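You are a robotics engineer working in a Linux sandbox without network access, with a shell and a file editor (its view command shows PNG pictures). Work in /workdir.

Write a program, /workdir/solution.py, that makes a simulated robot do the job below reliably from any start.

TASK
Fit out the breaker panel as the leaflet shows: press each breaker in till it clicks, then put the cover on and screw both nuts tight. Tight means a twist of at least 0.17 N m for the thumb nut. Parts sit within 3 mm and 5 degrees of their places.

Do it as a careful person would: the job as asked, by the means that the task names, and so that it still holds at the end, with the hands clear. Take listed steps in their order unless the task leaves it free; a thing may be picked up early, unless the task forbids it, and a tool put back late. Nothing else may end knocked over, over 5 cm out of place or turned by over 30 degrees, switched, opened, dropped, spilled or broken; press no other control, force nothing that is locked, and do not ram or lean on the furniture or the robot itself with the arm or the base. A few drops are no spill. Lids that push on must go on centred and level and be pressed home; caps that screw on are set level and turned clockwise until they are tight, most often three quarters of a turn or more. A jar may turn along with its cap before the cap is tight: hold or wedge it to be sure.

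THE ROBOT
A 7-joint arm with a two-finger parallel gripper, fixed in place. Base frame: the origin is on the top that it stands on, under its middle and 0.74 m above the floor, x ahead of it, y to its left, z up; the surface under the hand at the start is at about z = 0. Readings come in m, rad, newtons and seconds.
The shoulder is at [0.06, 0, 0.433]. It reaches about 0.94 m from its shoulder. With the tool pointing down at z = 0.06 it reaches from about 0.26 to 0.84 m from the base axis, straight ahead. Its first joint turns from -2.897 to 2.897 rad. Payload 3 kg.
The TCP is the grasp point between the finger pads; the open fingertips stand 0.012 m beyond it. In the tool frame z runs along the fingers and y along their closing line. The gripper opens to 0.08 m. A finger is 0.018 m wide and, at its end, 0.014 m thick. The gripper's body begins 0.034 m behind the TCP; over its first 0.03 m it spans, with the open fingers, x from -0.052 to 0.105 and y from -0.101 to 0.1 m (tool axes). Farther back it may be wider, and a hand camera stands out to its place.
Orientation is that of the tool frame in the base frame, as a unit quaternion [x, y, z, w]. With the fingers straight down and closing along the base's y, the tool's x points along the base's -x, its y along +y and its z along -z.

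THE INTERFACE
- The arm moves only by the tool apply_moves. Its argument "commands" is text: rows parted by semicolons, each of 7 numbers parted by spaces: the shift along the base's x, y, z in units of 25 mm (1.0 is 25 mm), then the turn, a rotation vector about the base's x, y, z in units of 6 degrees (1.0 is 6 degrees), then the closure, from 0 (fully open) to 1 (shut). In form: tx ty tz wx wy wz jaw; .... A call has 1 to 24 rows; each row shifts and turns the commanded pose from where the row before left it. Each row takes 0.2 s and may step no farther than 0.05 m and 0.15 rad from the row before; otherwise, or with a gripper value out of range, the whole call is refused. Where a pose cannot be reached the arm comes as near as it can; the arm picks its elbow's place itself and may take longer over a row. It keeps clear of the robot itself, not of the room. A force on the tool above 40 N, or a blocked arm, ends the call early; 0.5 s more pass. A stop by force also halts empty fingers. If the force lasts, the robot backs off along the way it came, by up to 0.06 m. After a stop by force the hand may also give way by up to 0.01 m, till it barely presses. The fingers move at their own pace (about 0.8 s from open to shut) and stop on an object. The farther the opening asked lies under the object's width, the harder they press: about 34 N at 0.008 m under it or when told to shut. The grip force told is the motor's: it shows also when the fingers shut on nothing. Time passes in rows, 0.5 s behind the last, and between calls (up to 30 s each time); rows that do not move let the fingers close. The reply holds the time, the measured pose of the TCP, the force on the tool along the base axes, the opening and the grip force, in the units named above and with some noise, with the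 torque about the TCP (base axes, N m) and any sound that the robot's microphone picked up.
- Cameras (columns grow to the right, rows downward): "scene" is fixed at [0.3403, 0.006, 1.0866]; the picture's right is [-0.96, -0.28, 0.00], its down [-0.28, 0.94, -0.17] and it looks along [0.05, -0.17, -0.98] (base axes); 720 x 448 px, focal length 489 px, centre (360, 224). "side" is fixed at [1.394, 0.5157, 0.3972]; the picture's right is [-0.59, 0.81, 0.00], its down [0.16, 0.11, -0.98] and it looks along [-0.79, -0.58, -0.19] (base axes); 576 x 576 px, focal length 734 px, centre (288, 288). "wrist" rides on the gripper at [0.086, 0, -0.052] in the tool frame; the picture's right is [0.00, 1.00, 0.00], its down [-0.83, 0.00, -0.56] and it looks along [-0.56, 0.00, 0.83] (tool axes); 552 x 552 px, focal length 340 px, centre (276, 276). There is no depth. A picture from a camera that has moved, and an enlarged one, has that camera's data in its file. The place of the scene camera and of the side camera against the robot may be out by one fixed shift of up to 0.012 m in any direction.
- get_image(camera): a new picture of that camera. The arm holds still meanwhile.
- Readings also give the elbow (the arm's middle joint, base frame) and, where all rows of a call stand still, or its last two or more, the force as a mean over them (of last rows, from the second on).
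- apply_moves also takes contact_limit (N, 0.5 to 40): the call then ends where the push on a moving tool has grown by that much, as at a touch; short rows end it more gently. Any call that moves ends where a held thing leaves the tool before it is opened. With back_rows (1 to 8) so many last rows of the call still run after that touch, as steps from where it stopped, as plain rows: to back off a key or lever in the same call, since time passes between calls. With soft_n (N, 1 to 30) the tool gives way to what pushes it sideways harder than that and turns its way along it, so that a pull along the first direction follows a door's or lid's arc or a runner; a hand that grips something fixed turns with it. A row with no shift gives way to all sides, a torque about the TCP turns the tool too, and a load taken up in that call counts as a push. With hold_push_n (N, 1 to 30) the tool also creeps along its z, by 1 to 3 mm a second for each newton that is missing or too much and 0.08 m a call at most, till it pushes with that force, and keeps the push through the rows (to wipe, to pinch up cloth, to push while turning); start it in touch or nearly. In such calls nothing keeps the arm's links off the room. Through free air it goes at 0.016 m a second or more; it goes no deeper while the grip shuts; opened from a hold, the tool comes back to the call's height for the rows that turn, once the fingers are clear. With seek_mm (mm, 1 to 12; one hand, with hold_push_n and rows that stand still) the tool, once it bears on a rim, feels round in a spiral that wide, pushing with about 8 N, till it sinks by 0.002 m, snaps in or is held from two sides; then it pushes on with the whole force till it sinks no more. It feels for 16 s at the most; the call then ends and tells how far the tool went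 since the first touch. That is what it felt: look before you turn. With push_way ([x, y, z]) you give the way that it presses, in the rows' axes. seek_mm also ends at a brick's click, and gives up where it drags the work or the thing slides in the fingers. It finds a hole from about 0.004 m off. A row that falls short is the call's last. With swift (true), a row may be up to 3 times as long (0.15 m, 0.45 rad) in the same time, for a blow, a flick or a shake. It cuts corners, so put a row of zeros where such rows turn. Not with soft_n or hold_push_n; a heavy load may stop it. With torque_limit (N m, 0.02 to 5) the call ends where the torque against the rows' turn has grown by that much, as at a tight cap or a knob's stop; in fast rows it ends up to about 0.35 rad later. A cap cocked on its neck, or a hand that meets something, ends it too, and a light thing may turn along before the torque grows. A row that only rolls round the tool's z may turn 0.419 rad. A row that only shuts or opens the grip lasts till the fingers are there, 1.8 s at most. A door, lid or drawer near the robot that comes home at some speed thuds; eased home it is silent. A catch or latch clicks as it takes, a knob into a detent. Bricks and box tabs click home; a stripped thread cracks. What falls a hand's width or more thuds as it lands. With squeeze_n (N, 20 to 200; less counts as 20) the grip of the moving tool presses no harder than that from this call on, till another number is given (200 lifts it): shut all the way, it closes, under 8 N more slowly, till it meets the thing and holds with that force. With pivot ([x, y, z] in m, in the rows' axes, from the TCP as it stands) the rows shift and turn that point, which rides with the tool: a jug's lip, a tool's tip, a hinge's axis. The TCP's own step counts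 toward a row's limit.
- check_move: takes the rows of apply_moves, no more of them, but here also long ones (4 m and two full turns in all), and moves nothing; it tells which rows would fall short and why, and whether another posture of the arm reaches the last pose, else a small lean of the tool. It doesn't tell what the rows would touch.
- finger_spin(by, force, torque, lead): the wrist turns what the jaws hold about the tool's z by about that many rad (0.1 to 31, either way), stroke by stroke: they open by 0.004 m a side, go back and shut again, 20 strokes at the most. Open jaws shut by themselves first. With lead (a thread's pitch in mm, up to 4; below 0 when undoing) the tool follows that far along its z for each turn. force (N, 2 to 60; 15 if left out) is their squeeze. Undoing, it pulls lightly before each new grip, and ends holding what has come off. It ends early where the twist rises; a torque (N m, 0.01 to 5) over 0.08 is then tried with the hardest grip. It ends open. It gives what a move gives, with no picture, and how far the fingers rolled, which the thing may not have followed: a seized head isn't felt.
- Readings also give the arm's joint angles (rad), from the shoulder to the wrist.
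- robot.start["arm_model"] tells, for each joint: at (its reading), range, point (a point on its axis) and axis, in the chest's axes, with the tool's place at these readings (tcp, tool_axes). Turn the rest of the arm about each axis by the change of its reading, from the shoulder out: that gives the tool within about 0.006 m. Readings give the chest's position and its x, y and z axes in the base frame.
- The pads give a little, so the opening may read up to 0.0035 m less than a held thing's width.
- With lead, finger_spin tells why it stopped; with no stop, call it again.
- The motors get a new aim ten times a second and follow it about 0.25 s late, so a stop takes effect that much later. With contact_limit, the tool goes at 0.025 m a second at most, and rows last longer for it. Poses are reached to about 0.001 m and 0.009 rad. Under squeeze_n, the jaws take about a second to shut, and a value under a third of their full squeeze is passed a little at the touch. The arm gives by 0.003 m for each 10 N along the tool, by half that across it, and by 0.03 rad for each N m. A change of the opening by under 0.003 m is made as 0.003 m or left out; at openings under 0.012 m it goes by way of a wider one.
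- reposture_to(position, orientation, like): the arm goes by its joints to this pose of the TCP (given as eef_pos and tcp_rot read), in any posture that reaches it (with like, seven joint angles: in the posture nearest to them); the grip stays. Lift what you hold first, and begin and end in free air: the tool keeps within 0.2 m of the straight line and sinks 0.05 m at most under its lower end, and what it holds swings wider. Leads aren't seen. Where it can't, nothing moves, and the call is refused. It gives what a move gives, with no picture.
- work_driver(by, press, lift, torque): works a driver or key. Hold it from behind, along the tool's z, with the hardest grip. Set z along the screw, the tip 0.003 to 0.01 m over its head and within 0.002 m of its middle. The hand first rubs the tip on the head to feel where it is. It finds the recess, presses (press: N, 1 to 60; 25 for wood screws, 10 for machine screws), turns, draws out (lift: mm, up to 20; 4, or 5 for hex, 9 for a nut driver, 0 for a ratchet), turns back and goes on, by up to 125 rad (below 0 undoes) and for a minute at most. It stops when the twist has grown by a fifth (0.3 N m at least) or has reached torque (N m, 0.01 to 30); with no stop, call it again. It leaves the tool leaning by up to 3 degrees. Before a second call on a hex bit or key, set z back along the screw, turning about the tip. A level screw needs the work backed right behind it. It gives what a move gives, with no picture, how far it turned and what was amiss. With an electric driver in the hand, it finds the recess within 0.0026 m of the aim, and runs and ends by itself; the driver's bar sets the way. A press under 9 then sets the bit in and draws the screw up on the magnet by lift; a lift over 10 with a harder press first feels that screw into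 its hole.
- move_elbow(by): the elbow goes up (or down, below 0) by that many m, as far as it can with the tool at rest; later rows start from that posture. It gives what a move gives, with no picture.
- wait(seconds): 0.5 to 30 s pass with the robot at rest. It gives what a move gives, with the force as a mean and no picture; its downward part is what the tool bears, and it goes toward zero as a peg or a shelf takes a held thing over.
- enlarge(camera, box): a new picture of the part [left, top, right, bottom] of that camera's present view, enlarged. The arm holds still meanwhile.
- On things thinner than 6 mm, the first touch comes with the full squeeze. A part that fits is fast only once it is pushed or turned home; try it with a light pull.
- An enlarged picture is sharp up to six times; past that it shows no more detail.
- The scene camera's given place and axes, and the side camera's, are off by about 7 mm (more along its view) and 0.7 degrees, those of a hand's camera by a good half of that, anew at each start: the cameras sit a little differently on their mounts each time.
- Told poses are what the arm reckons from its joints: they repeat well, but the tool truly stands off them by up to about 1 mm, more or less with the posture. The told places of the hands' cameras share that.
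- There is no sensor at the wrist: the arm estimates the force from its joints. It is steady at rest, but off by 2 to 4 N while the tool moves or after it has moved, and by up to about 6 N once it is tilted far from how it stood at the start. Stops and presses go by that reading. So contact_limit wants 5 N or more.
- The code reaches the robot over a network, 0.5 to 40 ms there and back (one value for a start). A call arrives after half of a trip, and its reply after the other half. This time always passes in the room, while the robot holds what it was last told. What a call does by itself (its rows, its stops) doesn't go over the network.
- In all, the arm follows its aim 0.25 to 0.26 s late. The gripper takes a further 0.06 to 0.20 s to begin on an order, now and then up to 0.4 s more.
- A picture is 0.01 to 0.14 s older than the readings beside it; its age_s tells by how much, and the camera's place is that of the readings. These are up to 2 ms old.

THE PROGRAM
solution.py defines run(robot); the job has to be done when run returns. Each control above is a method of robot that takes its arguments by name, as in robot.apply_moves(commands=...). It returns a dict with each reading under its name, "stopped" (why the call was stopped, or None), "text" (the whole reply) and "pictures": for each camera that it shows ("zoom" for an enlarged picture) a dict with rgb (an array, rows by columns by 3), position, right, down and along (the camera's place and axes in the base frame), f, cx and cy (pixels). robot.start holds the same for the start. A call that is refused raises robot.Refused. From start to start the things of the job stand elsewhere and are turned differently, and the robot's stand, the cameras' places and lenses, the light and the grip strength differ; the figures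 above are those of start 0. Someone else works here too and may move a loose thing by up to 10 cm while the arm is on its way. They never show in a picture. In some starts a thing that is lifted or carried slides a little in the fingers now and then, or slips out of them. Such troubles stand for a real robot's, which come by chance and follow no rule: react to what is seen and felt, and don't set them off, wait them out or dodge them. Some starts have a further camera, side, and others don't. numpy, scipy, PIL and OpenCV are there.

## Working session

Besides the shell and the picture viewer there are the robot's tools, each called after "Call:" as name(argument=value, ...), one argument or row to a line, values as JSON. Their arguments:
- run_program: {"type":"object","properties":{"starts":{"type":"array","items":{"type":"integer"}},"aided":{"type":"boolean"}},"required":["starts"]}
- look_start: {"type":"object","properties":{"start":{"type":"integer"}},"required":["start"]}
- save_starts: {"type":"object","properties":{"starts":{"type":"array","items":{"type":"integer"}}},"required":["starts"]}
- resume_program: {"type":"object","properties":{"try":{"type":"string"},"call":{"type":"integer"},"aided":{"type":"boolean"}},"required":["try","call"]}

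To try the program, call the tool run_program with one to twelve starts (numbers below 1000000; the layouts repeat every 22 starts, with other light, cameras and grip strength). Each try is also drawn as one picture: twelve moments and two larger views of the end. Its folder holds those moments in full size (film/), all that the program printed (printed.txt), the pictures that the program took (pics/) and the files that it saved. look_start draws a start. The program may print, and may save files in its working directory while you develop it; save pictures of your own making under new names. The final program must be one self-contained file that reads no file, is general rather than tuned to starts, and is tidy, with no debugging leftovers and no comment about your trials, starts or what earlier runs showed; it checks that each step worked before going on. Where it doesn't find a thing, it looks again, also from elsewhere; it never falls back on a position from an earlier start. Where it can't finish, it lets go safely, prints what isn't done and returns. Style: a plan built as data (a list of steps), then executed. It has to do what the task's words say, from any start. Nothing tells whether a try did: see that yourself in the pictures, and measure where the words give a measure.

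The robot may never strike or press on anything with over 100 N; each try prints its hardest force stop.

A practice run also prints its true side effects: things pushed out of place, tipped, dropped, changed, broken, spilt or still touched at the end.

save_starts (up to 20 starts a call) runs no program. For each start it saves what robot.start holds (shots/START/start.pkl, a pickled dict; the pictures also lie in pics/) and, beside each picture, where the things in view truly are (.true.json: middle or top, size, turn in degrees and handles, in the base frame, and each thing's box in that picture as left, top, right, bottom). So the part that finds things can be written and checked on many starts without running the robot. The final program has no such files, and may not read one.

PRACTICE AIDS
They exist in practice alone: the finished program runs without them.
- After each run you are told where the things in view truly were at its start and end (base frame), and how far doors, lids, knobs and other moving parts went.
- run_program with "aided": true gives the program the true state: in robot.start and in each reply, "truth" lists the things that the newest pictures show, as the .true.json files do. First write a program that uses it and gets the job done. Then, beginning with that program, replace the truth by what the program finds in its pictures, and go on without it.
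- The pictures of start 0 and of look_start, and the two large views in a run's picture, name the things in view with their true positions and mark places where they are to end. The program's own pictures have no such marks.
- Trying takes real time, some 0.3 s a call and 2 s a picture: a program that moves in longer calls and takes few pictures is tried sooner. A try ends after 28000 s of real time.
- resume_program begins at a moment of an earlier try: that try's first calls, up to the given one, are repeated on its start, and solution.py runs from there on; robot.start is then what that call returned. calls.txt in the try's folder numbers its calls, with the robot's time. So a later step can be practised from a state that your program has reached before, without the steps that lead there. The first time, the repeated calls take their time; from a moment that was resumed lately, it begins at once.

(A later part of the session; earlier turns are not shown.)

Call:
run_program(
  starts=[110,111,112,113,114,115,116,117,118,119,120,121],
)

```text
start 110: the program ran to its end; ended at 1497 s after 675 calls; force stops 0; side effects: none; picture: runs/062_start110/film.png
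truly, at the start (base frame, m): panel cover middle [0.116, -0.302, 0.03], turned 111.0 degrees; red double breaker middle [0.435, -0.098, 0.025], turned 114.0 degrees; green breaker middle [0.465, -0.404, 0.037], turned -79.0 degrees; blue breaker middle [0.68, -0.471, 0.012], turned 77.0 degrees; green breaker middle [0.687, -0.188, 0.012], turned 42.0 degrees; yellow double breaker middle [0.567, -0.052, 0.025], turned 170.0 degrees; blue breaker middle [0.32, -0.094, 0.012], turned -50.0 degrees; thumb nut middle [0.583, -0.321, 0.007], turned 131.0 degrees; thumb nut middle [0.593, -0.146, 0.007], turned 66.0 degrees; panel leaflet middle [0.382, -0.565, 0.133], turned 179.0 degrees; cover rest middle [0.116, -0.302, 0.009], turned -159.0 degrees
truly, at the end (base frame, m): panel cover middle [0.35, -0.295, 0.079], turned 180.0 degrees; red double breaker middle [0.426, -0.295, 0.051], turned 180.0 degrees; green breaker middle [0.388, -0.295, 0.051], turned 180.0 degrees; blue breaker middle [0.261, -0.295, 0.051], turned 180.0 degrees; green breaker middle [0.337, -0.295, 0.051], turned 180.0 degrees; yellow double breaker middle [0.299, -0.295, 0.051], turned -180.0 degrees; blue breaker middle [0.363, -0.295, 0.051], turned 180.0 degrees; thumb nut middle [0.43, -0.234, 0.076], turned 125.0 degrees; thumb nut middle [0.3, -0.356, 0.076], turned -13.0 degrees; panel leaflet middle [0.382, -0.565, 0.133], turned 179.0 degrees; cover rest middle [0.116, -0.302, 0.009], turned -159.0 degrees; blue knob middle [-0.065, -0.365, 0.019], turned 0.0 degrees; blue cartridge middle [-0.065, -0.275, 0.027], turned -110.0 degrees; bonnet nut middle [-0.065, -0.19, 0.006], turned 0.0 degrees
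Trouble with the blue breaker in slot 4: the blue part has fallen.
Trouble with the blue breaker in slot 4: the blue part has fallen.
Done: the panel is fitted out.

start 111: the program ran to its end; ended at 1371 s after 632 calls; force stops 0; side effects: none; picture: runs/062_start111/film.png
truly, at the start (base frame, m): panel cover middle [0.379, 0.111, 0.03], turned 117.0 degrees; red double breaker middle [0.811, 0.402, 0.025], turned 83.0 degrees; green breaker middle [0.74, 0.162, 0.012], turned -41.0 degrees; blue breaker middle [0.455, 0.379, 0.012], turned 126.0 degrees; green breaker middle [0.531, 0.291, 0.037], turned -67.0 degrees; yellow double breaker middle [0.736, 0.327, 0.025], turned -126.0 degrees; blue breaker middle [0.644, 0.524, 0.012], turned 65.0 degrees; thumb nut middle [0.67, 0.302, 0.007], turned -161.0 degrees; thumb nut middle [0.629, 0.388, 0.007], turned -148.0 degrees; cover rest middle [0.379, 0.111, 0.009], turned -153.0 degrees
truly, at the end (base frame, m): panel cover middle [0.597, 0.18, 0.079], turned -135.0 degrees; red double breaker middle [0.651, 0.234, 0.051], turned -135.0 degrees; green breaker middle [0.589, 0.171, 0.051], turned -135.0 degrees; blue breaker middle [0.607, 0.189, 0.051], turned -135.0 degrees; green breaker middle [0.624, 0.207, 0.051], turned -135.0 degrees; yellow double breaker middle [0.562, 0.144, 0.051], turned -135.0 degrees; blue breaker middle [0.535, 0.117, 0.051], turned -135.0 degrees; thumb nut middle [0.605, 0.102, 0.076], turned 136.0 degrees; thumb nut middle [0.611, 0.28, 0.076], turned -176.0 degrees; panel leaflet middle [0.791, -0.013, 0.133], turned -135.0 degrees; cover rest middle [0.378, 0.111, 0.009], turned -153.0 degrees; blue knob middle [0.354, -0.163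, 0.019], turned 45.0 degrees; blue cartridge middle [0.29, -0.099, 0.027], turned -65.0 degrees; bonnet nut middle [0.23, -0.039, 0.006], turned 45.0 degrees
Done: the panel is fitted out.

start 112: the program ran to its end; ended at 1268 s after 585 calls; force stops 0; side effects: none; picture: runs/062_start112/film.png
truly, at the start (base frame, m): panel cover middle [0.037, -0.271, 0.03], turned 94.0 degrees; red double breaker middle [0.614, -0.152, 0.025], turned 23.0 degrees; green breaker middle [0.534, -0.036, 0.012], turned 59.0 degrees; blue breaker middle [0.645, -0.053, 0.012], turned -165.0 degrees; green breaker middle [0.617, -0.392, 0.012], turned -137.0 degrees; yellow double breaker middle [0.508, -0.333, 0.025], turned -121.0 degrees; blue breaker middle [0.361, 0.029, 0.012], turned -62.0 degrees; thumb nut middle [0.551, -0.227, 0.007], turned 175.0 degrees; thumb nut middle [0.453, -0.196, 0.007], turned 45.0 degrees
truly, at the end (base frame, m): panel cover middle [0.3, -0.245, 0.079], turned 180.0 degrees; red double breaker middle [0.376, -0.245, 0.051], turned -180.0 degrees; green breaker middle [0.338, -0.245, 0.051], turned 180.0 degrees; blue breaker middle [0.211, -0.245, 0.051], turned 180.0 degrees; green breaker middle [0.287, -0.245, 0.051], turned 180.0 degrees; yellow double breaker middle [0.249, -0.245, 0.051], turned 180.0 degrees; blue breaker middle [0.313, -0.245, 0.051], turned -180.0 degrees; thumb nut middle [0.38, -0.184, 0.076], turned 166.0 degrees; thumb nut middle [0.25, -0.306, 0.076], turned 24.0 degrees; panel leaflet middle [0.32, -0.514, 0.133], turned 180.0 degrees; cover rest middle [0.037, -0.271, 0.009], turned -176.0 degrees; blue knob middle [-0.115, -0.315, 0.019], turned 0.0 degrees; blue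 cartridge middle [-0.115, -0.225, 0.027], turned -110.0 degrees
Done: the panel is fitted out.

start 113: the program ran to its end; ended at 1282 s after 567 calls; force stops 0; side effects: none; picture: runs/062_start113/film.png
truly, at the start (base frame, m): panel cover middle [0.049, -0.298, 0.03], turned 113.0 degrees; red double breaker middle [0.617, -0.34, 0.025], turned -9.0 degrees; green breaker middle [0.392, -0.018, 0.012], turned 20.0 degrees; blue breaker middle [0.616, -0.19, 0.012], turned -173.0 degrees; green breaker middle [0.442, -0.131, 0.012], turned 87.0 degrees; yellow double breaker middle [0.239, -0.096, 0.025], turned -64.0 degrees; blue breaker middle [0.491, -0.283, 0.012], turned 43.0 degrees; thumb nut middle [0.564, -0.045, 0.007], turned 28.0 degrees; thumb nut middle [0.507, -0.381, 0.007], turned -104.0 degrees; panel leaflet middle [0.311, -0.557, 0.133], turned 179.0 degrees
truly, at the end (base frame, m): panel cover middle [0.3, -0.295, 0.079], turned 180.0 degrees; red double breaker middle [0.376, -0.295, 0.051], turned -180.0 degrees; green breaker middle [0.287, -0.295, 0.051], turned 180.0 degrees; blue breaker middle [0.211, -0.295, 0.051], turned -180.0 degrees; green breaker middle [0.338, -0.295, 0.051], turned 180.0 degrees; yellow double breaker middle [0.249, -0.295, 0.051], turned 180.0 degrees; blue breaker middle [0.313, -0.295, 0.051], turned 180.0 degrees; thumb nut middle [0.25, -0.356, 0.076], turned -69.0 degrees; thumb nut middle [0.38, -0.234, 0.076], turned -89.0 degrees; panel leaflet middle [0.311, -0.557, 0.133], turned 179.0 degrees; cover rest middle [0.049, -0.298, 0.009], turned -157.0 degrees; blue knob middle [-0.115, -0.365, 0.019], turned 0.0 degrees; blue cartridge middle [-0.115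, -0.275, 0.027], turned -110.0 degrees; bonnet nut middle [-0.115, -0.19, 0.006], turned 0.0 degrees
Trouble with the cover: the cover part has fallen.
Done: the panel is fitted out.

start 114: the program ran to its end; ended at 1587 s after 751 calls; force stops 0; side effects: none; picture: runs/062_start114/film.png
truly, at the start (base frame, m): panel cover middle [0.258, 0.062, 0.03], turned 143.0 degrees; red double breaker middle [0.69, 0.363, 0.025], turned -23.0 degrees; green breaker middle [0.757, 0.254, 0.012], turned -114.0 degrees; blue breaker middle [0.437, 0.403, 0.012], turned -126.0 degrees; green breaker middle [0.598, 0.511, 0.012], turned 66.0 degrees; yellow double breaker middle [0.555, 0.377, 0.025], turned -109.0 degrees; blue breaker middle [0.847, 0.301, 0.012], turned 67.0 degrees; thumb nut middle [0.526, 0.578, 0.007], turned -24.0 degrees; thumb nut middle [0.404, 0.294, 0.007], turned 153.0 degrees; panel leaflet middle [0.608, -0.043, 0.133], turned -146.0 degrees; cover rest middle [0.258, 0.062, 0.009], turned -127.0 degrees; blue knob middle [0.283, -0.163, 0.019], turned 45.0 degrees; blue cartridge middle [0.219, -0.099, 0.027], turned -65.0 degrees; bonnet nut middle [0.159, -0.039, 0.006], turned 45.0 degrees; red knob middle [0.223, -0.223, 0.019], turned 45.0 degrees; red cartridge middle [0.166, -0.152, 0.027], turned -115.0 degrees
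truly, at the end (base frame, m): panel cover middle [0.527, 0.18, 0.079], turned -135.0 degrees; red double breaker middle [0.581, 0.234, 0.051], turned -135.0 degrees; green breaker middle [0.554, 0.207, 0.051], turned -135.0 degrees; blue breaker middle [0.536, 0.189, 0.051], turned -135.0 degrees; green breaker middle [0.518, 0.171, 0.051], turned -135.0 degrees; yellow double breaker middle [0.491, 0.144, 0.051], turned -135.0 degrees; blue breaker middle [0.464, 0.117, 0.051], turned -135.0 degrees; thumb nut middle [0.535, 0.102, 0.076], turned -90.0 degrees; thumb nut middle [0.54, 0.28, 0.076], turned 125.0 degrees; panel leaflet middle [0.608, -0.043, 0.133], turned -146.0 degrees; cover rest middle [0.258, 0.062, 0.009], turned -127.0 degrees; blue knob middle [0.283, -0.163, 0.019], turned 45.0 degrees; blue cartridge middle [0.219, -0.099, 0.027], turned -65.0 degrees; bonnet nut middle [0.159, -0.039, 0.006], turned 45.0 degrees
Trouble with the blue breaker in slot 4: the blue part has fallen.
Trouble with the green breaker in slot 5: the green part has fallen.
Trouble with the blue breaker in slot 8: the blue part has fallen.
Trouble with the blue breaker in slot 8: the blue part has fallen.
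Done: the panel is fitted out.

start 115: the program ran to its end; ended at 1274 s after 580 calls; force stops 0; side effects: none; picture: runs/062_start115/film.png
truly, at the start (base frame, m): panel cover middle [0.313, 0.008, 0.03], turned 139.0 degrees; red double breaker middle [0.711, 0.347, 0.025], turned -64.0 degrees; green breaker middle [0.422, 0.161, 0.037], turned -34.0 degrees; blue breaker middle [0.831, 0.277, 0.012], turned 137.0 degrees; green breaker middle [0.496, 0.487, 0.012], turned 66.0 degrees; yellow double breaker middle [0.593, 0.288, 0.025], turned 21.0 degrees; blue breaker middle [0.635, 0.433, 0.012], turned 165.0 degrees; thumb nut middle [0.487, 0.312, 0.007], turned -88.0 degrees; thumb nut middle [0.667, 0.109, 0.007], turned 69.0 degrees; cover rest middle [0.313, 0.008, 0.009], turned -131.0 degrees
truly, at the end (base frame, m): panel cover middle [0.527, 0.109, 0.079], turned -135.0 degrees; red double breaker middle [0.581, 0.163, 0.051], turned -135.0 degrees; green breaker middle [0.554, 0.137, 0.051], turned -135.0 degrees; blue breaker middle [0.464, 0.047, 0.051], turned -135.0 degrees; green breaker middle [0.518, 0.101, 0.051], turned -135.0 degrees; yellow double breaker middle [0.491, 0.074, 0.051], turned -135.0 degrees; blue breaker middle [0.536, 0.119, 0.051], turned -135.0 degrees; thumb nut middle [0.54, 0.209, 0.076], turned -114.0 degrees; thumb nut middle [0.535, 0.031, 0.076], turned 3.0 degrees; panel leaflet middle [0.736, -0.041, 0.133], turned -140.0 degrees; cover rest middle [0.313, 0.008, 0.009], turned -131.0 degrees; blue knob middle [0.283, -0.233, 0.019], turned 45.0 degrees; blue cartridge middle [0.219, -0.17, 0.027], turned -65.0 degrees; bonnet nut middle [0.159, -0.11, 0.006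], turned 45.0 degrees
Done: the panel is fitted out.

start 116: the program ran to its end; ended at 1296 s after 598 calls; force stops 0; side effects: none; picture: runs/062_start116/film.png
truly, at the start (base frame, m): panel cover middle [0.321, 0.024, 0.03], turned 112.0 degrees; red double breaker middle [0.73, 0.313, 0.025], turned 61.0 degrees; green breaker middle [0.852, 0.23, 0.012], turned -74.0 degrees; blue breaker middle [0.66, 0.208, 0.037], turned 169.0 degrees; green breaker middle [0.64, 0.385, 0.012], turned 178.0 degrees; yellow double breaker middle [0.721, 0.16, 0.025], turned 135.0 degrees; blue breaker middle [0.446, 0.362, 0.012], turned -117.0 degrees; thumb nut middle [0.393, 0.275, 0.007], turned 19.0 degrees; thumb nut middle [0.409, 0.2, 0.007], turned 7.0 degrees
truly, at the end (base frame, m): panel cover middle [0.527, 0.109, 0.079], turned -135.0 degrees; red double breaker middle [0.581, 0.163, 0.051], turned -135.0 degrees; green breaker middle [0.518, 0.101, 0.051], turned -135.0 degrees; blue breaker middle [0.536, 0.118, 0.051], turned -135.0 degrees; green breaker middle [0.554, 0.136, 0.051], turned -135.0 degrees; yellow double breaker middle [0.491, 0.074, 0.051], turned -135.0 degrees; blue breaker middle [0.464, 0.047, 0.051], turned -135.0 degrees; thumb nut middle [0.535, 0.031, 0.076], turned -13.0 degrees; thumb nut middle [0.54, 0.209, 0.076], turned 12.0 degrees; panel leaflet middle [0.731, -0.066, 0.133], turned -135.0 degrees; cover rest middle [0.321, 0.024, 0.009], turned -159.0 degrees; blue knob middle [0.283, -0.233, 0.019], turned 45.0 degrees; blue cartridge middle [0.219, -0.17, 0.027], turned -65.0 degrees; bonnet nut middle [0.159, -0.11, 0.006], turned 45.0 degrees
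Done: the panel is fitted out.

start 117: the program ran to its end; ended at 1219 s after 543 calls; force stops 0; side effects: none; picture: runs/062_start117/film.png
truly, at the start (base frame, m): panel cover middle [0.194, -0.267, 0.03], turned 96.0 degrees; red double breaker middle [0.644, -0.015, 0.025], turned 3.0 degrees; green breaker middle [0.396, -0.046, 0.012], turned 117.0 degrees; blue breaker middle [0.697, -0.145, 0.012], turned 68.0 degrees; green breaker middle [0.502, -0.021, 0.012], turned 108.0 degrees; yellow double breaker middle [0.623, -0.344, 0.025], turned 22.0 degrees; blue breaker middle [0.731, -0.355, 0.012], turned -174.0 degrees; thumb nut middle [0.583, -0.174, 0.007], turned 80.0 degrees; thumb nut middle [0.595, -0.238, 0.007], turned 141.0 degrees
truly, at the end (base frame, m): panel cover middle [0.4, -0.245, 0.079], turned 180.0 degrees; red double breaker middle [0.476, -0.245, 0.051], turned 180.0 degrees; green breaker middle [0.438, -0.245, 0.051], turned -180.0 degrees; blue breaker middle [0.413, -0.245, 0.051], turned 180.0 degrees; green breaker middle [0.387, -0.245, 0.051], turned 180.0 degrees; yellow double breaker middle [0.349, -0.245, 0.051], turned -180.0 degrees; blue breaker middle [0.311, -0.245, 0.051], turned 180.0 degrees; thumb nut middle [0.48, -0.184, 0.076], turned 72.0 degrees; thumb nut middle [0.35, -0.306, 0.076], turned -31.0 degrees; panel leaflet middle [0.391, -0.514, 0.133], turned -179.0 degrees; cover rest middle [0.195, -0.267, 0.009], turned -174.0 degrees; blue knob middle [-0.015, -0.315, 0.019], turned 0.0 degrees; blue cartridge middle [-0.015, -0.225, 0.027], turned -110.0 degrees; bonnet nut middle [-0.015, -0.14, 0.006], turned 0.0 degrees
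Done: the panel is fitted out.

start 118: the program ran to its end; ended at 1745 s after 792 calls; force stops 0; side effects: none; picture: runs/062_start118/film.png
truly, at the start (base frame, m): panel cover middle [0.285, -0.013, 0.03], turned 135.0 degrees; red double breaker middle [0.749, 0.341, 0.037], turned -134.0 degrees; green breaker middle [0.706, 0.141, 0.012], turned -97.0 degrees; blue breaker middle [0.616, 0.283, 0.012], turned -150.0 degrees; green breaker middle [0.631, 0.453, 0.012], turned 176.0 degrees; yellow double breaker middle [0.506, 0.384, 0.025], turned 141.0 degrees; blue breaker middle [0.825, 0.264, 0.012], turned -24.0 degrees; thumb nut middle [0.544, -0.037, 0.007], turned -30.0 degrees; thumb nut middle [0.718, 0.268, 0.007], turned 36.0 degrees; blue knob middle [0.283, -0.233, 0.019], turned 45.0 degrees; blue cartridge middle [0.219, -0.17, 0.027], turned -65.0 degrees; cover rest middle [0.285, -0.013, 0.009], turned -135.0 degrees; red knob middle [0.223, -0.293, 0.019], turned 45.0 degrees; red cartridge middle [0.166, -0.223, 0.027], turned -115.0 degrees; panel leaflet middle [0.777, -0.029, 0.133], turned -134.0 degrees; bonnet nut middle [0.159, -0.11, 0.006], turned 45.0 degrees
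truly, at the end (base frame, m): panel cover middle [0.527, 0.11, 0.079], turned -135.0 degrees; red double breaker middle [0.581, 0.163, 0.051], turned -135.0 degrees; green breaker middle [0.518, 0.101, 0.051], turned -135.0 degrees; blue breaker middle [0.536, 0.118, 0.051], turned -135.0 degrees; green breaker middle [0.554, 0.136, 0.051], turned -135.0 degrees; yellow double breaker middle [0.491, 0.074, 0.051], turned -135.0 degrees; blue breaker middle [0.464, 0.047, 0.051], turned -135.0 degrees; thumb nut middle [0.535, 0.031, 0.076], turned -85.0 degrees; thumb nut middle [0.54, 0.209, 0.076], turned 40.0 degrees; panel leaflet middle [0.777, -0.029, 0.133], turned -134.0 degrees; cover rest middle [0.285, -0.013, 0.009], turned -135.0 degrees; blue knob middle [0.283, -0.233, 0.019], turned 45.0 degrees; blue cartridge middle [0.219, -0.17, 0.027], turned -65.0 degrees; bonnet nut middle [0.159, -0.11, 0.006], turned 45.0 degrees
Trouble with the green breaker in slot 3: the green part has fallen.
Trouble with the blue breaker in slot 4: the blue part has fallen.
Trouble with the green breaker in slot 5: the green part has fallen.
Trouble with the green breaker in slot 5: the green part has fallen.
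Trouble with the green breaker in slot 5: the green part is not between the fingers.
Trouble with the green breaker in slot 5: the green part has fallen.
Done: the panel is fitted out.

start 119: the program ran to its end; ended at 1333 s after 630 calls; force stops 0; side effects: none; picture: runs/062_start119/film.png
truly, at the start (base frame, m): panel cover middle [0.238, 0.244, 0.03], turned 175.0 degrees; red double breaker middle [0.442, 0.666, 0.025], turned 135.0 degrees; green breaker middle [0.401, 0.51, 0.037], turned 156.0 degrees; blue breaker middle [0.151, 0.422, 0.012], turned -38.0 degrees; green breaker middle [0.149, 0.761, 0.012], turned 102.0 degrees; yellow double breaker middle [0.088, 0.536, 0.025], turned -42.0 degrees; blue breaker middle [0.246, 0.643, 0.012], turned 67.0 degrees; thumb nut middle [0.333, 0.654, 0.007], turned 48.0 degrees; thumb nut middle [0.065, 0.381, 0.007], turned 109.0 degrees; panel leaflet middle [0.552, 0.372, 0.133], turned -87.0 degrees; blue knob middle [0.365, 0.035, 0.019], turned 90.0 degrees; cover rest middle [0.238, 0.244, 0.009], turned -95.0 degrees; blue cartridge middle [0.275, 0.035, 0.027], turned -20.0 degrees; red knob middle [0.365, -0.05, 0.019], turned 90.0 degrees
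truly, at the end (base frame, m): panel cover middle [0.296, 0.451, 0.079], turned -90.0 degrees; red double breaker middle [0.295, 0.526, 0.051], turned -90.0 degrees; green breaker middle [0.295, 0.488, 0.051], turned -90.0 degrees; blue breaker middle [0.295, 0.463, 0.051], turned -90.0 degrees; green breaker middle [0.295, 0.437, 0.051], turned -90.0 degrees; yellow double breaker middle [0.295, 0.399, 0.051], turned -90.0 degrees; blue breaker middle [0.295, 0.361, 0.051], turned -90.0 degrees; thumb nut middle [0.234, 0.53, 0.076], turned 38.0 degrees; thumb nut middle [0.356, 0.4, 0.076], turned 62.0 degrees; panel leaflet middle [0.552, 0.372, 0.133], turned -87.0 degrees; cover rest middle [0.238, 0.244, 0.009], turned -95.0 degrees; blue knob middle [0.365, 0.035, 0.019], turned 90.0 degrees; blue cartridge middle [0.275, 0.035, 0.027], turned -20.0 degrees; bonnet nut middle [0.19, 0.035, 0.006], turned 90.0 degrees
Done: the panel is fitted out.

start 120: the program ran to its end; ended at 1531 s after 675 calls; force stops 0; side effects: none; picture: runs/062_start120/film.png
truly, at the start (base frame, m): panel cover middle [0.299, -0.055, 0.03], turned 132.0 degrees; red double breaker middle [0.69, 0.399, 0.025], turned 161.0 degrees; green breaker middle [0.484, 0.401, 0.012], turned -175.0 degrees; blue breaker middle [0.777, 0.271, 0.012], turned -166.0 degrees; green breaker middle [0.6, 0.457, 0.012], turned 147.0 degrees; yellow double breaker middle [0.343, 0.154, 0.025], turned 98.0 degrees; blue breaker middle [0.705, 0.194, 0.012], turned -108.0 degrees; thumb nut middle [0.54, 0.329, 0.007], turned 119.0 degrees; thumb nut middle [0.507, -0.073, 0.007], turned -104.0 degrees
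truly, at the end (base frame, m): panel cover middle [0.526, 0.11, 0.079], turned -135.0 degrees; red double breaker middle [0.581, 0.163, 0.051], turned -135.0 degrees; green breaker middle [0.518, 0.101, 0.051], turned -135.0 degrees; blue breaker middle [0.536, 0.118, 0.051], turned -135.0 degrees; green breaker middle [0.554, 0.136, 0.051], turned -135.0 degrees; yellow double breaker middle [0.491, 0.074, 0.051], turned -135.0 degrees; blue breaker middle [0.464, 0.047, 0.051], turned -135.0 degrees; thumb nut middle [0.54, 0.209, 0.076], turned 94.0 degrees; thumb nut middle [0.535, 0.031, 0.076], turned -111.0 degrees; panel leaflet middle [0.719, -0.052, 0.133], turned -134.0 degrees; cover rest middle [0.299, -0.054, 0.009], turned -138.0 degrees; blue knob middle [0.283, -0.233, 0.019], turned 45.0 degrees; blue cartridge middle [0.219, -0.17, 0.027], turned -65.0 degrees; bonnet nut middle [0.159, -0.11, 0.006], turned 45.0 degrees
Trouble with the green breaker in slot 3: the green part has fallen.
Trouble with the yellow breaker in slots 6 and 7: the yellow part was not reached, as the hand met something.
Trouble with the yellow breaker in slots 6 and 7: the yellow part has fallen.
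Trouble with the yellow breaker in slots 6 and 7: the yellow part has fallen.
Done: the panel is fitted out.

start 121: the program ran to its end; ended at 1656 s after 750 calls; force stops 0; side effects: none; picture: runs/062_start121/film.png
truly, at the start (base frame, m): panel cover middle [0.26, -0.024, 0.03], turned -175.0 degrees; red double breaker middle [0.146, 0.436, 0.025], turned -87.0 degrees; green breaker middle [0.378, 0.508, 0.012], turned -135.0 degrees; blue breaker middle [0.042, 0.528, 0.012], turned 9.0 degrees; green breaker middle [0.199, 0.596, 0.012], turned 13.0 degrees; yellow double breaker middle [0.119, 0.308, 0.025], turned 31.0 degrees; blue breaker middle [0.261, 0.479, 0.012], turned 11.0 degrees; thumb nut middle [0.394, 0.409, 0.007], turned 180.0 degrees; thumb nut middle [0.409, 0.117, 0.007], turned 76.0 degrees; panel leaflet middle [0.557, 0.24, 0.133], turned -92.0 degrees; ridge cap middle [0.45, 0.724, 0.013], turned 0.0 degrees
truly, at the end (base frame, m): panel cover middle [0.295, 0.25, 0.079], turned -90.0 degrees; red double breaker middle [0.295, 0.326, 0.051], turned -90.0 degrees; green breaker middle [0.295, 0.237, 0.051], turned -90.0 degrees; blue breaker middle [0.295, 0.263, 0.051], turned -90.0 degrees; green breaker middle [0.295, 0.288, 0.051], turned -90.0 degrees; yellow double breaker middle [0.295, 0.199, 0.051], turned -90.0 degrees; blue breaker middle [0.295, 0.161, 0.051], turned -90.0 degrees; thumb nut middle [0.234, 0.33, 0.076], turned 137.0 degrees; thumb nut middle [0.356, 0.2, 0.076], turned 48.0 degrees; panel leaflet middle [0.557, 0.24, 0.133], turned -92.0 degrees; cover rest middle [0.26, -0.025, 0.009], turned -85.0 degrees; blue knob middle [0.365, -0.165, 0.019], turned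 90.0 degrees; blue cartridge middle [0.275, -0.165, 0.027], turned -20.0 degrees
Trouble with the blue breaker in slot 4: the blue part has fallen.
Trouble with the yellow breaker in slots 6 and 7: the yellow part has fallen.
Trouble with the blue breaker in slot 8: the blue part has fallen.
Trouble with the blue breaker in slot 8: the blue part has fallen.
Done: the panel is fitted out.
```

```bash
cd /workdir && cmp solution.py dev/solution_v062.py && cmp solution.py runs/062_start110/solution.py && echo same && ls runs | tail -3 && cat runs/062_*/printed.txt | sed 's/.*: the [a-z]* part //' | sort | uniq -c
```

```text
same
062_start119
062_start120
062_start121
     12 Done: the panel is fitted out.
     19 has fallen.
      1 is not between the fingers.
      1 was not reached, as the hand met something.
```

View /workdir/runs/062_start113/film.png

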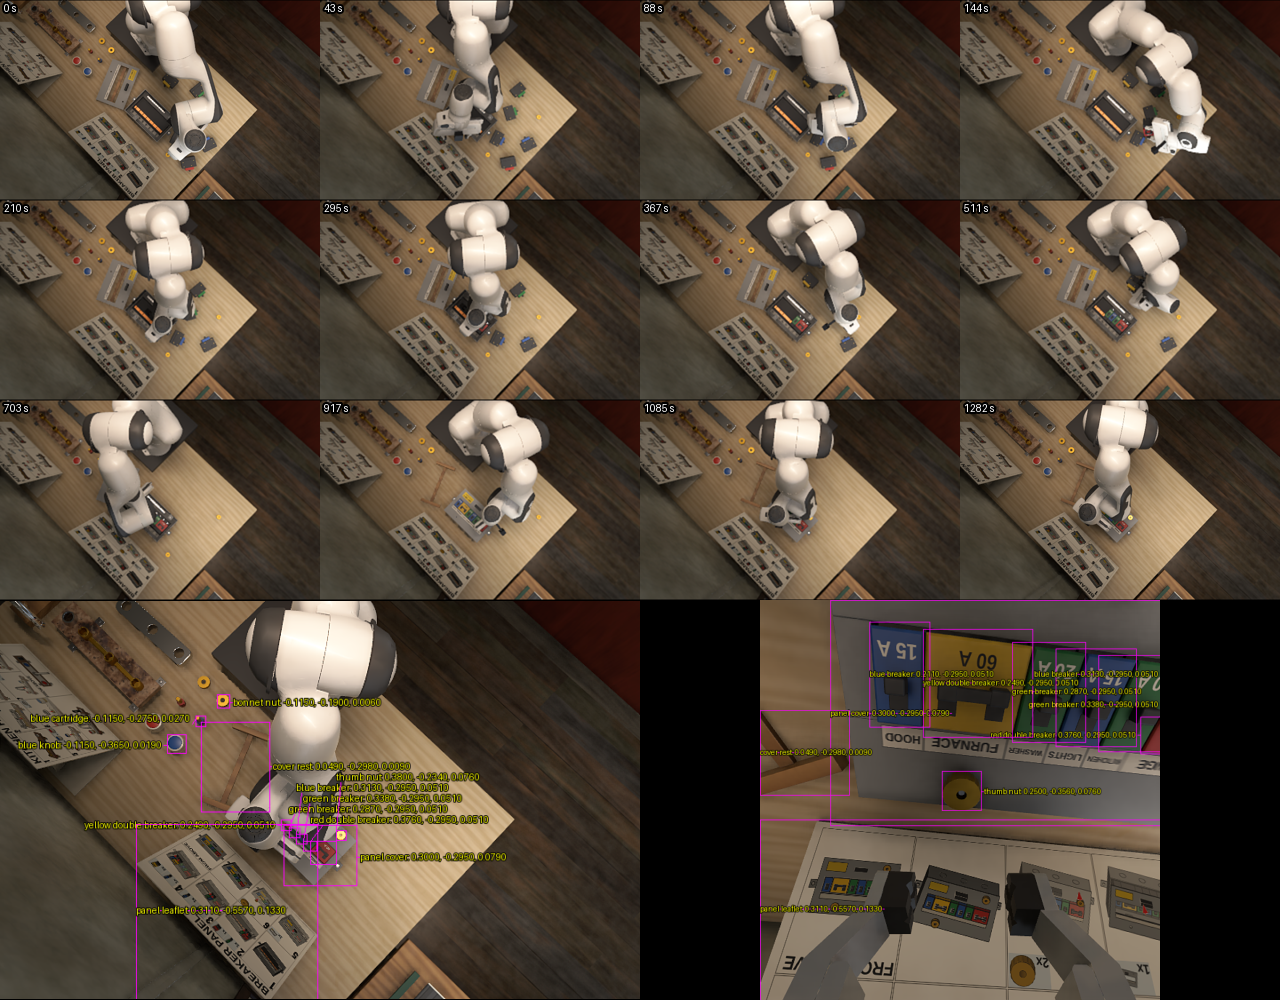

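Call:
run_program(
  starts=[122,123,124,125,126,127,128,129,130,131],
)

```text
start 122: the program ran to its end; ended at 1910 s after 868 calls; force stops 0; side effects: none; picture: runs/063_start122/film.png
truly, at the start (base frame, m): panel cover middle [0.305, 0.212, 0.03], turned -166.0 degrees; red double breaker middle [0.4, 0.744, 0.025], turned -129.0 degrees; green breaker middle [0.381, 0.624, 0.012], turned -82.0 degrees; blue breaker middle [0.173, 0.591, 0.012], turned 163.0 degrees; green breaker middle [0.046, 0.621, 0.012], turned 124.0 degrees; yellow double breaker middle [0.096, 0.333, 0.025], turned 72.0 degrees; blue breaker middle [0.079, 0.472, 0.012], turned -56.0 degrees; thumb nut middle [0.256, 0.658, 0.007], turned -104.0 degrees; thumb nut middle [0.163, 0.423, 0.007], turned 173.0 degrees; cover rest middle [0.305, 0.212, 0.009], turned -76.0 degrees
truly, at the end (base frame, m): panel cover middle [0.295, 0.45, 0.079], turned -90.0 degrees; red double breaker middle [0.295, 0.526, 0.051], turned -90.0 degrees; green breaker middle [0.295, 0.437, 0.051], turned -90.0 degrees; blue breaker middle [0.295, 0.463, 0.051], turned -90.0 degrees; green breaker middle [0.295, 0.488, 0.051], turned -90.0 degrees; yellow double breaker middle [0.295, 0.399, 0.051], turned -90.0 degrees; blue breaker middle [0.295, 0.361, 0.051], turned -90.0 degrees; thumb nut middle [0.234, 0.53, 0.076], turned -132.0 degrees; thumb nut middle [0.356, 0.4, 0.076], turned 94.0 degrees; panel leaflet middle [0.566, 0.451, 0.133], turned -91.0 degrees; cover rest middle [0.305, 0.212, 0.009], turned -76.0 degrees; blue knob middle [0.365, 0.035, 0.019], turned 90.0 degrees; blue cartridge middle [0.275, 0.035, 0.027], turned -20.0 degrees;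 bonnet nut middle [0.19, 0.035, 0.006], turned 90.0 degrees
Trouble with the red breaker in slots 1 and 2: the red part has fallen.
Trouble with the red breaker in slots 1 and 2: the red part has fallen.
Trouble with the green breaker in slot 3: the green part has fallen.
Trouble with the green breaker in slot 5: the green part has fallen.
Trouble with the green breaker in slot 5: the green part has fallen.
Trouble with the blue breaker in slot 8: the blue part has fallen.
Trouble with the blue breaker in slot 8: the blue part has fallen.
Done: the panel is fitted out.

start 123: the program ran to its end; ended at 1553 s after 691 calls; force stops 0; side effects: none; picture: runs/063_start123/film.png
truly, at the start (base frame, m): panel cover middle [0.061, -0.282, 0.03], turned 112.0 degrees; red double breaker middle [0.527, -0.283, 0.025], turned -136.0 degrees; green breaker middle [0.647, -0.257, 0.012], turned -138.0 degrees; blue breaker middle [0.347, -0.411, 0.012], turned 111.0 degrees; green breaker middle [0.564, -0.137, 0.012], turned -9.0 degrees; yellow double breaker middle [0.402, -0.05, 0.025], turned -164.0 degrees; blue breaker middle [0.446, -0.411, 0.012], turned -94.0 degrees; thumb nut middle [0.273, -0.115, 0.007], turned 134.0 degrees; thumb nut middle [0.242, -0.422, 0.007], turned -122.0 degrees; panel leaflet middle [0.32, -0.564, 0.133], turned 180.0 degrees; cover rest middle [0.061, -0.282, 0.009], turned -158.0 degrees
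truly, at the end (base frame, m): panel cover middle [0.3, -0.295, 0.079], turned -180.0 degrees; red double breaker middle [0.376, -0.295, 0.051], turned 180.0 degrees; green breaker middle [0.287, -0.295, 0.051], turned 180.0 degrees; blue breaker middle [0.313, -0.295, 0.051], turned 179.0 degrees; green breaker middle [0.338, -0.295, 0.051], turned -180.0 degrees; yellow double breaker middle [0.249, -0.295, 0.051], turned -180.0 degrees; blue breaker middle [0.211, -0.295, 0.051], turned 180.0 degrees; thumb nut middle [0.38, -0.234, 0.076], turned -87.0 degrees; thumb nut middle [0.25, -0.356, 0.076], turned 131.0 degrees; panel leaflet middle [0.32, -0.564, 0.133], turned 180.0 degrees; cover rest middle [0.061, -0.282, 0.009], turned -158.0 degrees; blue knob middle [-0.115, -0.365, 0.019], turned 0.0 degrees; blue cartridge middle [-0.115, -0.275, 0.027], turned -110.0 degrees; bonnet nut middle [-0.115, -0.19, 0.006], turned 0.0 degrees
Trouble with the green breaker in slot 3: the green part was not reached, as the hand met something.
Trouble with the green breaker in slot 3: the green part has fallen.
Trouble with the green breaker in slot 5: the green part has fallen.
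Done: the panel is fitted out.

start 124: the program ran to its end; ended at 1322 s after 614 calls; force stops 0; side effects: none; picture: runs/063_start124/film.png
truly, at the start (base frame, m): panel cover middle [0.076, -0.274, 0.03], turned 92.0 degrees; red double breaker middle [0.648, -0.15, 0.025], turned 130.0 degrees; green breaker middle [0.59, -0.296, 0.012], turned 62.0 degrees; blue breaker middle [0.482, -0.224, 0.037], turned -179.0 degrees; green breaker middle [0.676, -0.297, 0.012], turned -149.0 degrees; yellow double breaker middle [0.275, -0.117, 0.025], turned -92.0 degrees; blue breaker middle [0.627, -0.43, 0.012], turned 26.0 degrees; thumb nut middle [0.507, -0.347, 0.007], turned -109.0 degrees; thumb nut middle [0.366, -0.429, 0.007], turned -51.0 degrees
truly, at the end (base frame, m): panel cover middle [0.351, -0.295, 0.079], turned -180.0 degrees; red double breaker middle [0.426, -0.295, 0.051], turned 180.0 degrees; green breaker middle [0.388, -0.295, 0.051], turned 180.0 degrees; blue breaker middle [0.363, -0.295, 0.051], turned 180.0 degrees; green breaker middle [0.337, -0.295, 0.051], turned 180.0 degrees; yellow double breaker middle [0.299, -0.295, 0.051], turned 180.0 degrees; blue breaker middle [0.261, -0.295, 0.051], turned 180.0 degrees; thumb nut middle [0.43, -0.234, 0.076], turned -32.0 degrees; thumb nut middle [0.3, -0.356, 0.076], turned 18.0 degrees; panel leaflet middle [0.312, -0.567, 0.133], turned -179.0 degrees; cover rest middle [0.076, -0.274, 0.009], turned -178.0 degrees; blue knob middle [-0.065, -0.365, 0.019], turned 0.0 degrees; blue cartridge middle [-0.065, -0.275, 0.027], turned -110.0 degrees; bonnet nut middle [-0.065, -0.19, 0.006], turned 0.0 degrees
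Done: the panel is fitted out.

start 125: the program ran to its end; ended at 1676 s after 758 calls; force stops 0; side effects: none; picture: runs/063_start125/film.png
truly, at the start (base frame, m): panel cover middle [0.1, -0.266, 0.03], turned 95.0 degrees; red double breaker middle [0.683, -0.302, 0.025], turned -66.0 degrees; green breaker middle [0.557, -0.254, 0.012], turned -128.0 degrees; blue breaker middle [0.361, -0.417, 0.012], turned 41.0 degrees; green breaker middle [0.574, -0.393, 0.012], turned -21.0 degrees; yellow double breaker middle [0.577, -0.114, 0.025], turned -34.0 degrees; blue breaker middle [0.46, -0.098, 0.012], turned 123.0 degrees; thumb nut middle [0.247, -0.087, 0.007], turned 157.0 degrees; thumb nut middle [0.352, -0.166, 0.007], turned 150.0 degrees; panel leaflet middle [0.37, -0.564, 0.133], turned 180.0 degrees; cover rest middle [0.1, -0.266, 0.009], turned -175.0 degrees
truly, at the end (base frame, m): panel cover middle [0.351, -0.295, 0.079], turned -180.0 degrees; red double breaker middle [0.426, -0.295, 0.051], turned -180.0 degrees; green breaker middle [0.388, -0.295, 0.051], turned -180.0 degrees; blue breaker middle [0.261, -0.295, 0.051], turned 180.0 degrees; green breaker middle [0.337, -0.295, 0.051], turned 180.0 degrees; yellow double breaker middle [0.299, -0.295, 0.051], turned 180.0 degrees; blue breaker middle [0.363, -0.295, 0.051], turned 180.0 degrees; thumb nut middle [0.43, -0.234, 0.076], turned 26.0 degrees; thumb nut middle [0.3, -0.356, 0.076], turned 132.0 degrees; panel leaflet middle [0.37, -0.564, 0.133], turned 180.0 degrees; cover rest middle [0.1, -0.266, 0.009], turned -175.0 degrees; blue knob middle [-0.065, -0.365, 0.019], turned 0.0 degrees; blue cartridge middle [-0.065, -0.275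, 0.027], turned -110.0 degrees; bonnet nut middle [-0.065, -0.19, 0.006], turned 0.0 degrees
Trouble with the red breaker in slots 1 and 2: the red part has fallen.
Trouble with the red breaker in slots 1 and 2: the red part has fallen.
Trouble with the green breaker in slot 5: the green part has fallen.
Trouble with the yellow breaker in slots 6 and 7: the yellow part has fallen.
Done: the panel is fitted out.

start 126: the program ran to its end; ended at 1332 s after 617 calls; force stops 0; side effects: none; picture: runs/063_start126/film.png
truly, at the start (base frame, m): panel cover middle [0.271, -0.157, 0.03], turned 56.0 degrees; red double breaker middle [0.699, -0.014, 0.025], turned -158.0 degrees; green breaker middle [0.802, -0.353, 0.012], turned 177.0 degrees; blue breaker middle [0.792, -0.203, 0.012], turned 138.0 degrees; green breaker middle [0.559, 0.011, 0.012], turned 168.0 degrees; yellow double breaker middle [0.811, -0.083, 0.025], turned 76.0 degrees; blue breaker middle [0.554, -0.095, 0.012], turned 127.0 degrees; thumb nut middle [0.698, -0.23, 0.007], turned -43.0 degrees; thumb nut middle [0.583, -0.368, 0.007], turned 12.0 degrees
truly, at the end (base frame, m): panel cover middle [0.501, -0.244, 0.079], turned -180.0 degrees; red double breaker middle [0.576, -0.245, 0.051], turned 180.0 degrees; green breaker middle [0.487, -0.245, 0.051], turned 180.0 degrees; blue breaker middle [0.411, -0.245, 0.051], turned 180.0 degrees; green breaker middle [0.538, -0.245, 0.051], turned 180.0 degrees; yellow double breaker middle [0.449, -0.245, 0.051], turned -180.0 degrees; blue breaker middle [0.513, -0.245, 0.051], turned 180.0 degrees; thumb nut middle [0.58, -0.184, 0.076], turned -55.0 degrees; thumb nut middle [0.45, -0.306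, 0.076], turned -37.0 degrees; panel leaflet middle [0.509, -0.509, 0.133], turned -178.0 degrees; cover rest middle [0.271, -0.157, 0.009], turned 146.0 degrees; blue knob middle [0.085, -0.315, 0.019], turned 0.0 degrees; blue cartridge middle [0.085, -0.225, 0.027], turned -110.0 degrees; bonnet nut middle [0.085, -0.14, 0.006], turned 0.0 degrees
Done: the panel is fitted out.

start 127: the program ran to its end; ended at 1458 s after 653 calls; force stops 0; side effects: none; picture: runs/063_start127/film.png
truly, at the start (base frame, m): panel cover middle [0.329, 0.046, 0.03], turned 122.0 degrees; red double breaker middle [0.78, 0.199, 0.025], turned 178.0 degrees; green breaker middle [0.69, 0.469, 0.012], turned 14.0 degrees; blue breaker middle [0.508, 0.469, 0.012], turned -88.0 degrees; green breaker middle [0.59, 0.396, 0.012], turned 62.0 degrees; yellow double breaker middle [0.752, 0.378, 0.025], turned -156.0 degrees; blue breaker middle [0.589, 0.583, 0.012], turned 161.0 degrees; thumb nut middle [0.49, 0.305, 0.007], turned -155.0 degrees; thumb nut middle [0.405, 0.212, 0.007], turned 93.0 degrees
truly, at the end (base frame, m): panel cover middle [0.528, 0.18, 0.079], turned -135.0 degrees; red double breaker middle [0.581, 0.234, 0.051], turned -135.0 degrees; green breaker middle [0.518, 0.171, 0.051], turned -135.0 degrees; blue breaker middle [0.536, 0.189, 0.051], turned -136.0 degrees; green breaker middle [0.554, 0.207, 0.051], turned -136.0 degrees; yellow double breaker middle [0.491, 0.144, 0.051], turned -135.0 degrees; blue breaker middle [0.464, 0.117, 0.051], turned -135.0 degrees; thumb nut middle [0.54, 0.28, 0.076], turned 175.0 degrees; thumb nut middle [0.535, 0.102, 0.076], turned 59.0 degrees; panel leaflet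 middle [0.625, -0.076, 0.133], turned -140.0 degrees; cover rest middle [0.329, 0.046, 0.009], turned -148.0 degrees; blue knob middle [0.283, -0.163, 0.019], turned 45.0 degrees; blue cartridge middle [0.219, -0.099, 0.027], turned -65.0 degrees; bonnet nut middle [0.159, -0.039, 0.006], turned 45.0 degrees
Done: the panel is fitted out.

start 128: the program ran to its end; ended at 1450 s after 610 calls; force stops 0; side effects: none; picture: runs/063_start128/film.png
truly, at the start (base frame, m): panel cover middle [0.02, -0.321, 0.03], turned 95.0 degrees; red double breaker middle [0.551, -0.238, 0.025], turned -57.0 degrees; green breaker middle [0.518, -0.142, 0.012], turned -155.0 degrees; blue breaker middle [0.545, -0.421, 0.012], turned -127.0 degrees; green breaker middle [0.334, -0.005, 0.012], turned 29.0 degrees; yellow double breaker middle [0.436, -0.224, 0.025], turned 130.0 degrees; blue breaker middle [0.332, -0.172, 0.037], turned -73.0 degrees; thumb nut middle [0.407, -0.367, 0.007], turned 11.0 degrees; thumb nut middle [0.261, -0.122, 0.007], turned 174.0 degrees
truly, at the end (base frame, m): panel cover middle [0.25, -0.296, 0.079], turned 180.0 degrees; red double breaker middle [0.326, -0.295, 0.051], turned 180.0 degrees; green breaker middle [0.288, -0.295, 0.051], turned 180.0 degrees; blue breaker middle [0.161, -0.295, 0.051], turned 180.0 degrees; green breaker middle [0.237, -0.295, 0.051], turned 180.0 degrees; yellow double breaker middle [0.199, -0.295, 0.051], turned -180.0 degrees; blue breaker middle [0.263, -0.295, 0.051], turned 180.0 degrees; thumb nut middle [0.2, -0.356, 0.076], turned -101.0 degrees; thumb nut middle [0.33, -0.234, 0.076], turned -45.0 degrees; panel leaflet middle [0.27, -0.564, 0.133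], turned 180.0 degrees; cover rest middle [0.02, -0.321, 0.009], turned -175.0 degrees; blue knob middle [-0.165, -0.365, 0.019], turned 0.0 degrees; blue cartridge middle [-0.165, -0.275, 0.027], turned -110.0 degrees; bonnet nut middle [-0.165, -0.19, 0.006], turned 0.0 degrees
Trouble with the green breaker in slot 3: the green part has fallen.
Trouble with the green breaker in slot 5: the green part has fallen.
Done: the panel is fitted out.

start 129: the program ran to its end; ended at 1476 s after 674 calls; force stops 0; side effects: none; picture: runs/063_start129/film.png
truly, at the start (base frame, m): panel cover middle [0.291, 0.027, 0.03], turned 137.0 degrees; red double breaker middle [0.569, 0.564, 0.025], turned 77.0 degrees; green breaker middle [0.714, 0.248, 0.012], turned -118.0 degrees; blue breaker middle [0.644, 0.325, 0.012], turned -29.0 degrees; green breaker middle [0.844, 0.299, 0.012], turned -12.0 degrees; yellow double breaker middle [0.411, 0.425, 0.025], turned -162.0 degrees; blue breaker middle [0.689, 0.473, 0.012], turned -163.0 degrees; thumb nut middle [0.518, 0.4, 0.007], turned 106.0 degrees; thumb nut middle [0.568, 0.067, 0.007], turned -130.0 degrees; panel leaflet middle [0.711, -0.02, 0.133], turned -136.0 degrees; cover rest middle [0.291, 0.027, 0.009], turned -133.0 degrees; blue knob middle [0.283, -0.163, 0.019], turned 45.0 degrees; blue cartridge middle [0.219, -0.099, 0.027], turned -65.0 degrees
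truly, at the end (base frame, m): panel cover middle [0.527, 0.181, 0.079], turned -135.0 degrees; red double breaker middle [0.581, 0.234, 0.051], turned -135.0 degrees; green breaker middle [0.554, 0.207, 0.051], turned -135.0 degrees; blue breaker middle [0.464, 0.117, 0.051], turned -135.0 degrees; green breaker middle [0.518, 0.171, 0.051], turned -135.0 degrees; yellow double breaker middle [0.491, 0.144, 0.051], turned -135.0 degrees; blue breaker middle [0.536, 0.189, 0.051], turned -135.0 degrees; thumb nut middle [0.54, 0.28, 0.076], turned 78.0 degrees; thumb nut middle [0.535, 0.102, 0.076], turned 141.0 degrees; panel leaflet middle [0.711, -0.02, 0.133], turned -136.0 degrees; cover rest middle [0.291, 0.027, 0.009], turned -133.0 degrees; blue knob middle [0.283, -0.163, 0.019], turned 45.0 degrees; blue cartridge middle [0.219, -0.099, 0.027], turned -65.0 degrees; bonnet nut middle [0.159, -0.039, 0.006], turned 45.0 degrees
Done: the panel is fitted out.

start 130: the program ran to its end; ended at 1371 s after 638 calls; force stops 0; side effects: none; picture: runs/063_start130/film.png
truly, at the start (base frame, m): panel cover middle [0.023, -0.274, 0.03], turned 94.0 degrees; red double breaker middle [0.677, -0.408, 0.025], turned -167.0 degrees; green breaker middle [0.523, -0.432, 0.012], turned 24.0 degrees; blue breaker middle [0.295, -0.188, 0.037], turned -89.0 degrees; green breaker middle [0.453, -0.008, 0.012], turned 55.0 degrees; yellow double breaker middle [0.532, -0.271, 0.025], turned -5.0 degrees; blue breaker middle [0.431, -0.129, 0.012], turned -65.0 degrees; thumb nut middle [0.148, -0.205, 0.007], turned -129.0 degrees; thumb nut middle [0.335, -0.13, 0.007], turned -167.0 degrees
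truly, at the end (base frame, m): panel cover middle [0.3, -0.296, 0.079], turned 180.0 degrees; red double breaker middle [0.376, -0.295, 0.051], turned 180.0 degrees; green breaker middle [0.287, -0.295, 0.051], turned -180.0 degrees; blue breaker middle [0.313, -0.295, 0.051], turned 180.0 degrees; green breaker middle [0.338, -0.295, 0.051], turned 180.0 degrees; yellow double breaker middle [0.249, -0.295, 0.051], turned 180.0 degrees; blue breaker middle [0.211, -0.295, 0.051], turned 180.0 degrees; thumb nut middle [0.25, -0.356, 0.076], turned -179.0 degrees; thumb nut middle [0.38, -0.234, 0.076], turned 1.0 degrees; panel leaflet middle [0.245, -0.56, 0.133], turned 179.0 degrees; cover rest middle [0.023, -0.274, 0.009], turned -176.0 degrees; blue knob middle [-0.115, -0.365, 0.019], turned 0.0 degrees; blue cartridge middle [-0.115, -0.275, 0.027], turned -110.0 degrees; bonnet nut middle [-0.115, -0.19, 0.006], turned 0.0 degrees
Trouble with the green breaker in slot 3: the green part is not between the fingers.
Done: the panel is fitted out.

start 131: the program ran to its end; ended at 1260 s after 586 calls; force stops 0; side effects: none; picture: runs/063_start131/film.png
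truly, at the start (base frame, m): panel cover middle [0.328, -0.025, 0.03], turned 123.0 degrees; red double breaker middle [0.537, 0.404, 0.025], turned 49.0 degrees; green breaker middle [0.352, 0.316, 0.012], turned 81.0 degrees; blue breaker middle [0.654, 0.341, 0.012], turned 109.0 degrees; green breaker middle [0.773, 0.209, 0.012], turned 114.0 degrees; yellow double breaker middle [0.395, 0.203, 0.025], turned -119.0 degrees; blue breaker middle [0.827, 0.351, 0.037], turned 128.0 degrees; thumb nut middle [0.672, 0.191, 0.007], turned 66.0 degrees; thumb nut middle [0.449, 0.289, 0.007], turned -21.0 degrees; panel leaflet middle [0.626, -0.102, 0.133], turned -131.0 degrees; cover rest middle [0.328, -0.025, 0.009], turned -147.0 degrees; blue knob middle [0.283, -0.233, 0.019], turned 45.0 degrees; blue cartridge middle [0.219, -0.17, 0.027], turned -65.0 degrees; bonnet nut middle [0.159, -0.11, 0.006], turned 45.0 degrees
truly, at the end (base frame, m): panel cover middle [0.527, 0.109, 0.079], turned -135.0 degrees; red double breaker middle [0.581, 0.163, 0.051], turned -135.0 degrees; green breaker middle [0.554, 0.136, 0.051], turned -135.0 degrees; blue breaker middle [0.536, 0.118, 0.051], turned -135.0 degrees; green breaker middle [0.518, 0.101, 0.051], turned -135.0 degrees; yellow double breaker middle [0.491, 0.074, 0.051], turned -135.0 degrees; blue breaker middle [0.464, 0.047, 0.051], turned -135.0 degrees; thumb nut middle [0.535, 0.031, 0.076], turned 2.0 degrees; thumb nut middle [0.54, 0.209, 0.076], turned -43.0 degrees; panel leaflet middle [0.626, -0.102, 0.133], turned -131.0 degrees; cover rest middle [0.328, -0.025, 0.009], turned -147.0 degrees; blue knob middle [0.283, -0.233, 0.019], turned 45.0 degrees; blue cartridge middle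 [0.219, -0.17, 0.027], turned -65.0 degrees; bonnet nut middle [0.159, -0.11, 0.006], turned 45.0 degrees
Done: the panel is fitted out.
```

```bash
cd /workdir && cmp solution.py runs/062_start110/solution.py && cmp solution.py runs/063_start131/solution.py && echo "same file as tried" && python3 dev/lint.py 125; cat runs/06[23]_*/printed.txt | sed 's/.*: the [a-z]* part //' | sort | uniq -c; echo "tries with drops:"; grep -l "has fallen" runs/06[23]_*/printed.txt | wc -l; grep -n -i "dbg\|pickle\|truth\|trial\|start [0-9]" solution.py; grep -n "^import\|^from" solution.py
```

```text
same file as tried
unused def run
2413 lines
     22 Done: the panel is fitted out.
     34 has fallen.
      2 is not between the fingers.
      2 was not reached, as the hand met something.
tries with drops:
10
7:import re
8:from contextlib import suppress
9:from copy import copy
10:from dataclasses import dataclass, replace
11:from functools import cache, cached_property
12:from itertools import combinations, product
14:import cv2
15:import numpy as np
16:from scipy.sparse.csgraph import dijkstra
17:from scipy.spatial import ConvexHull
18:from scipy.spatial.transform import Rotation
```

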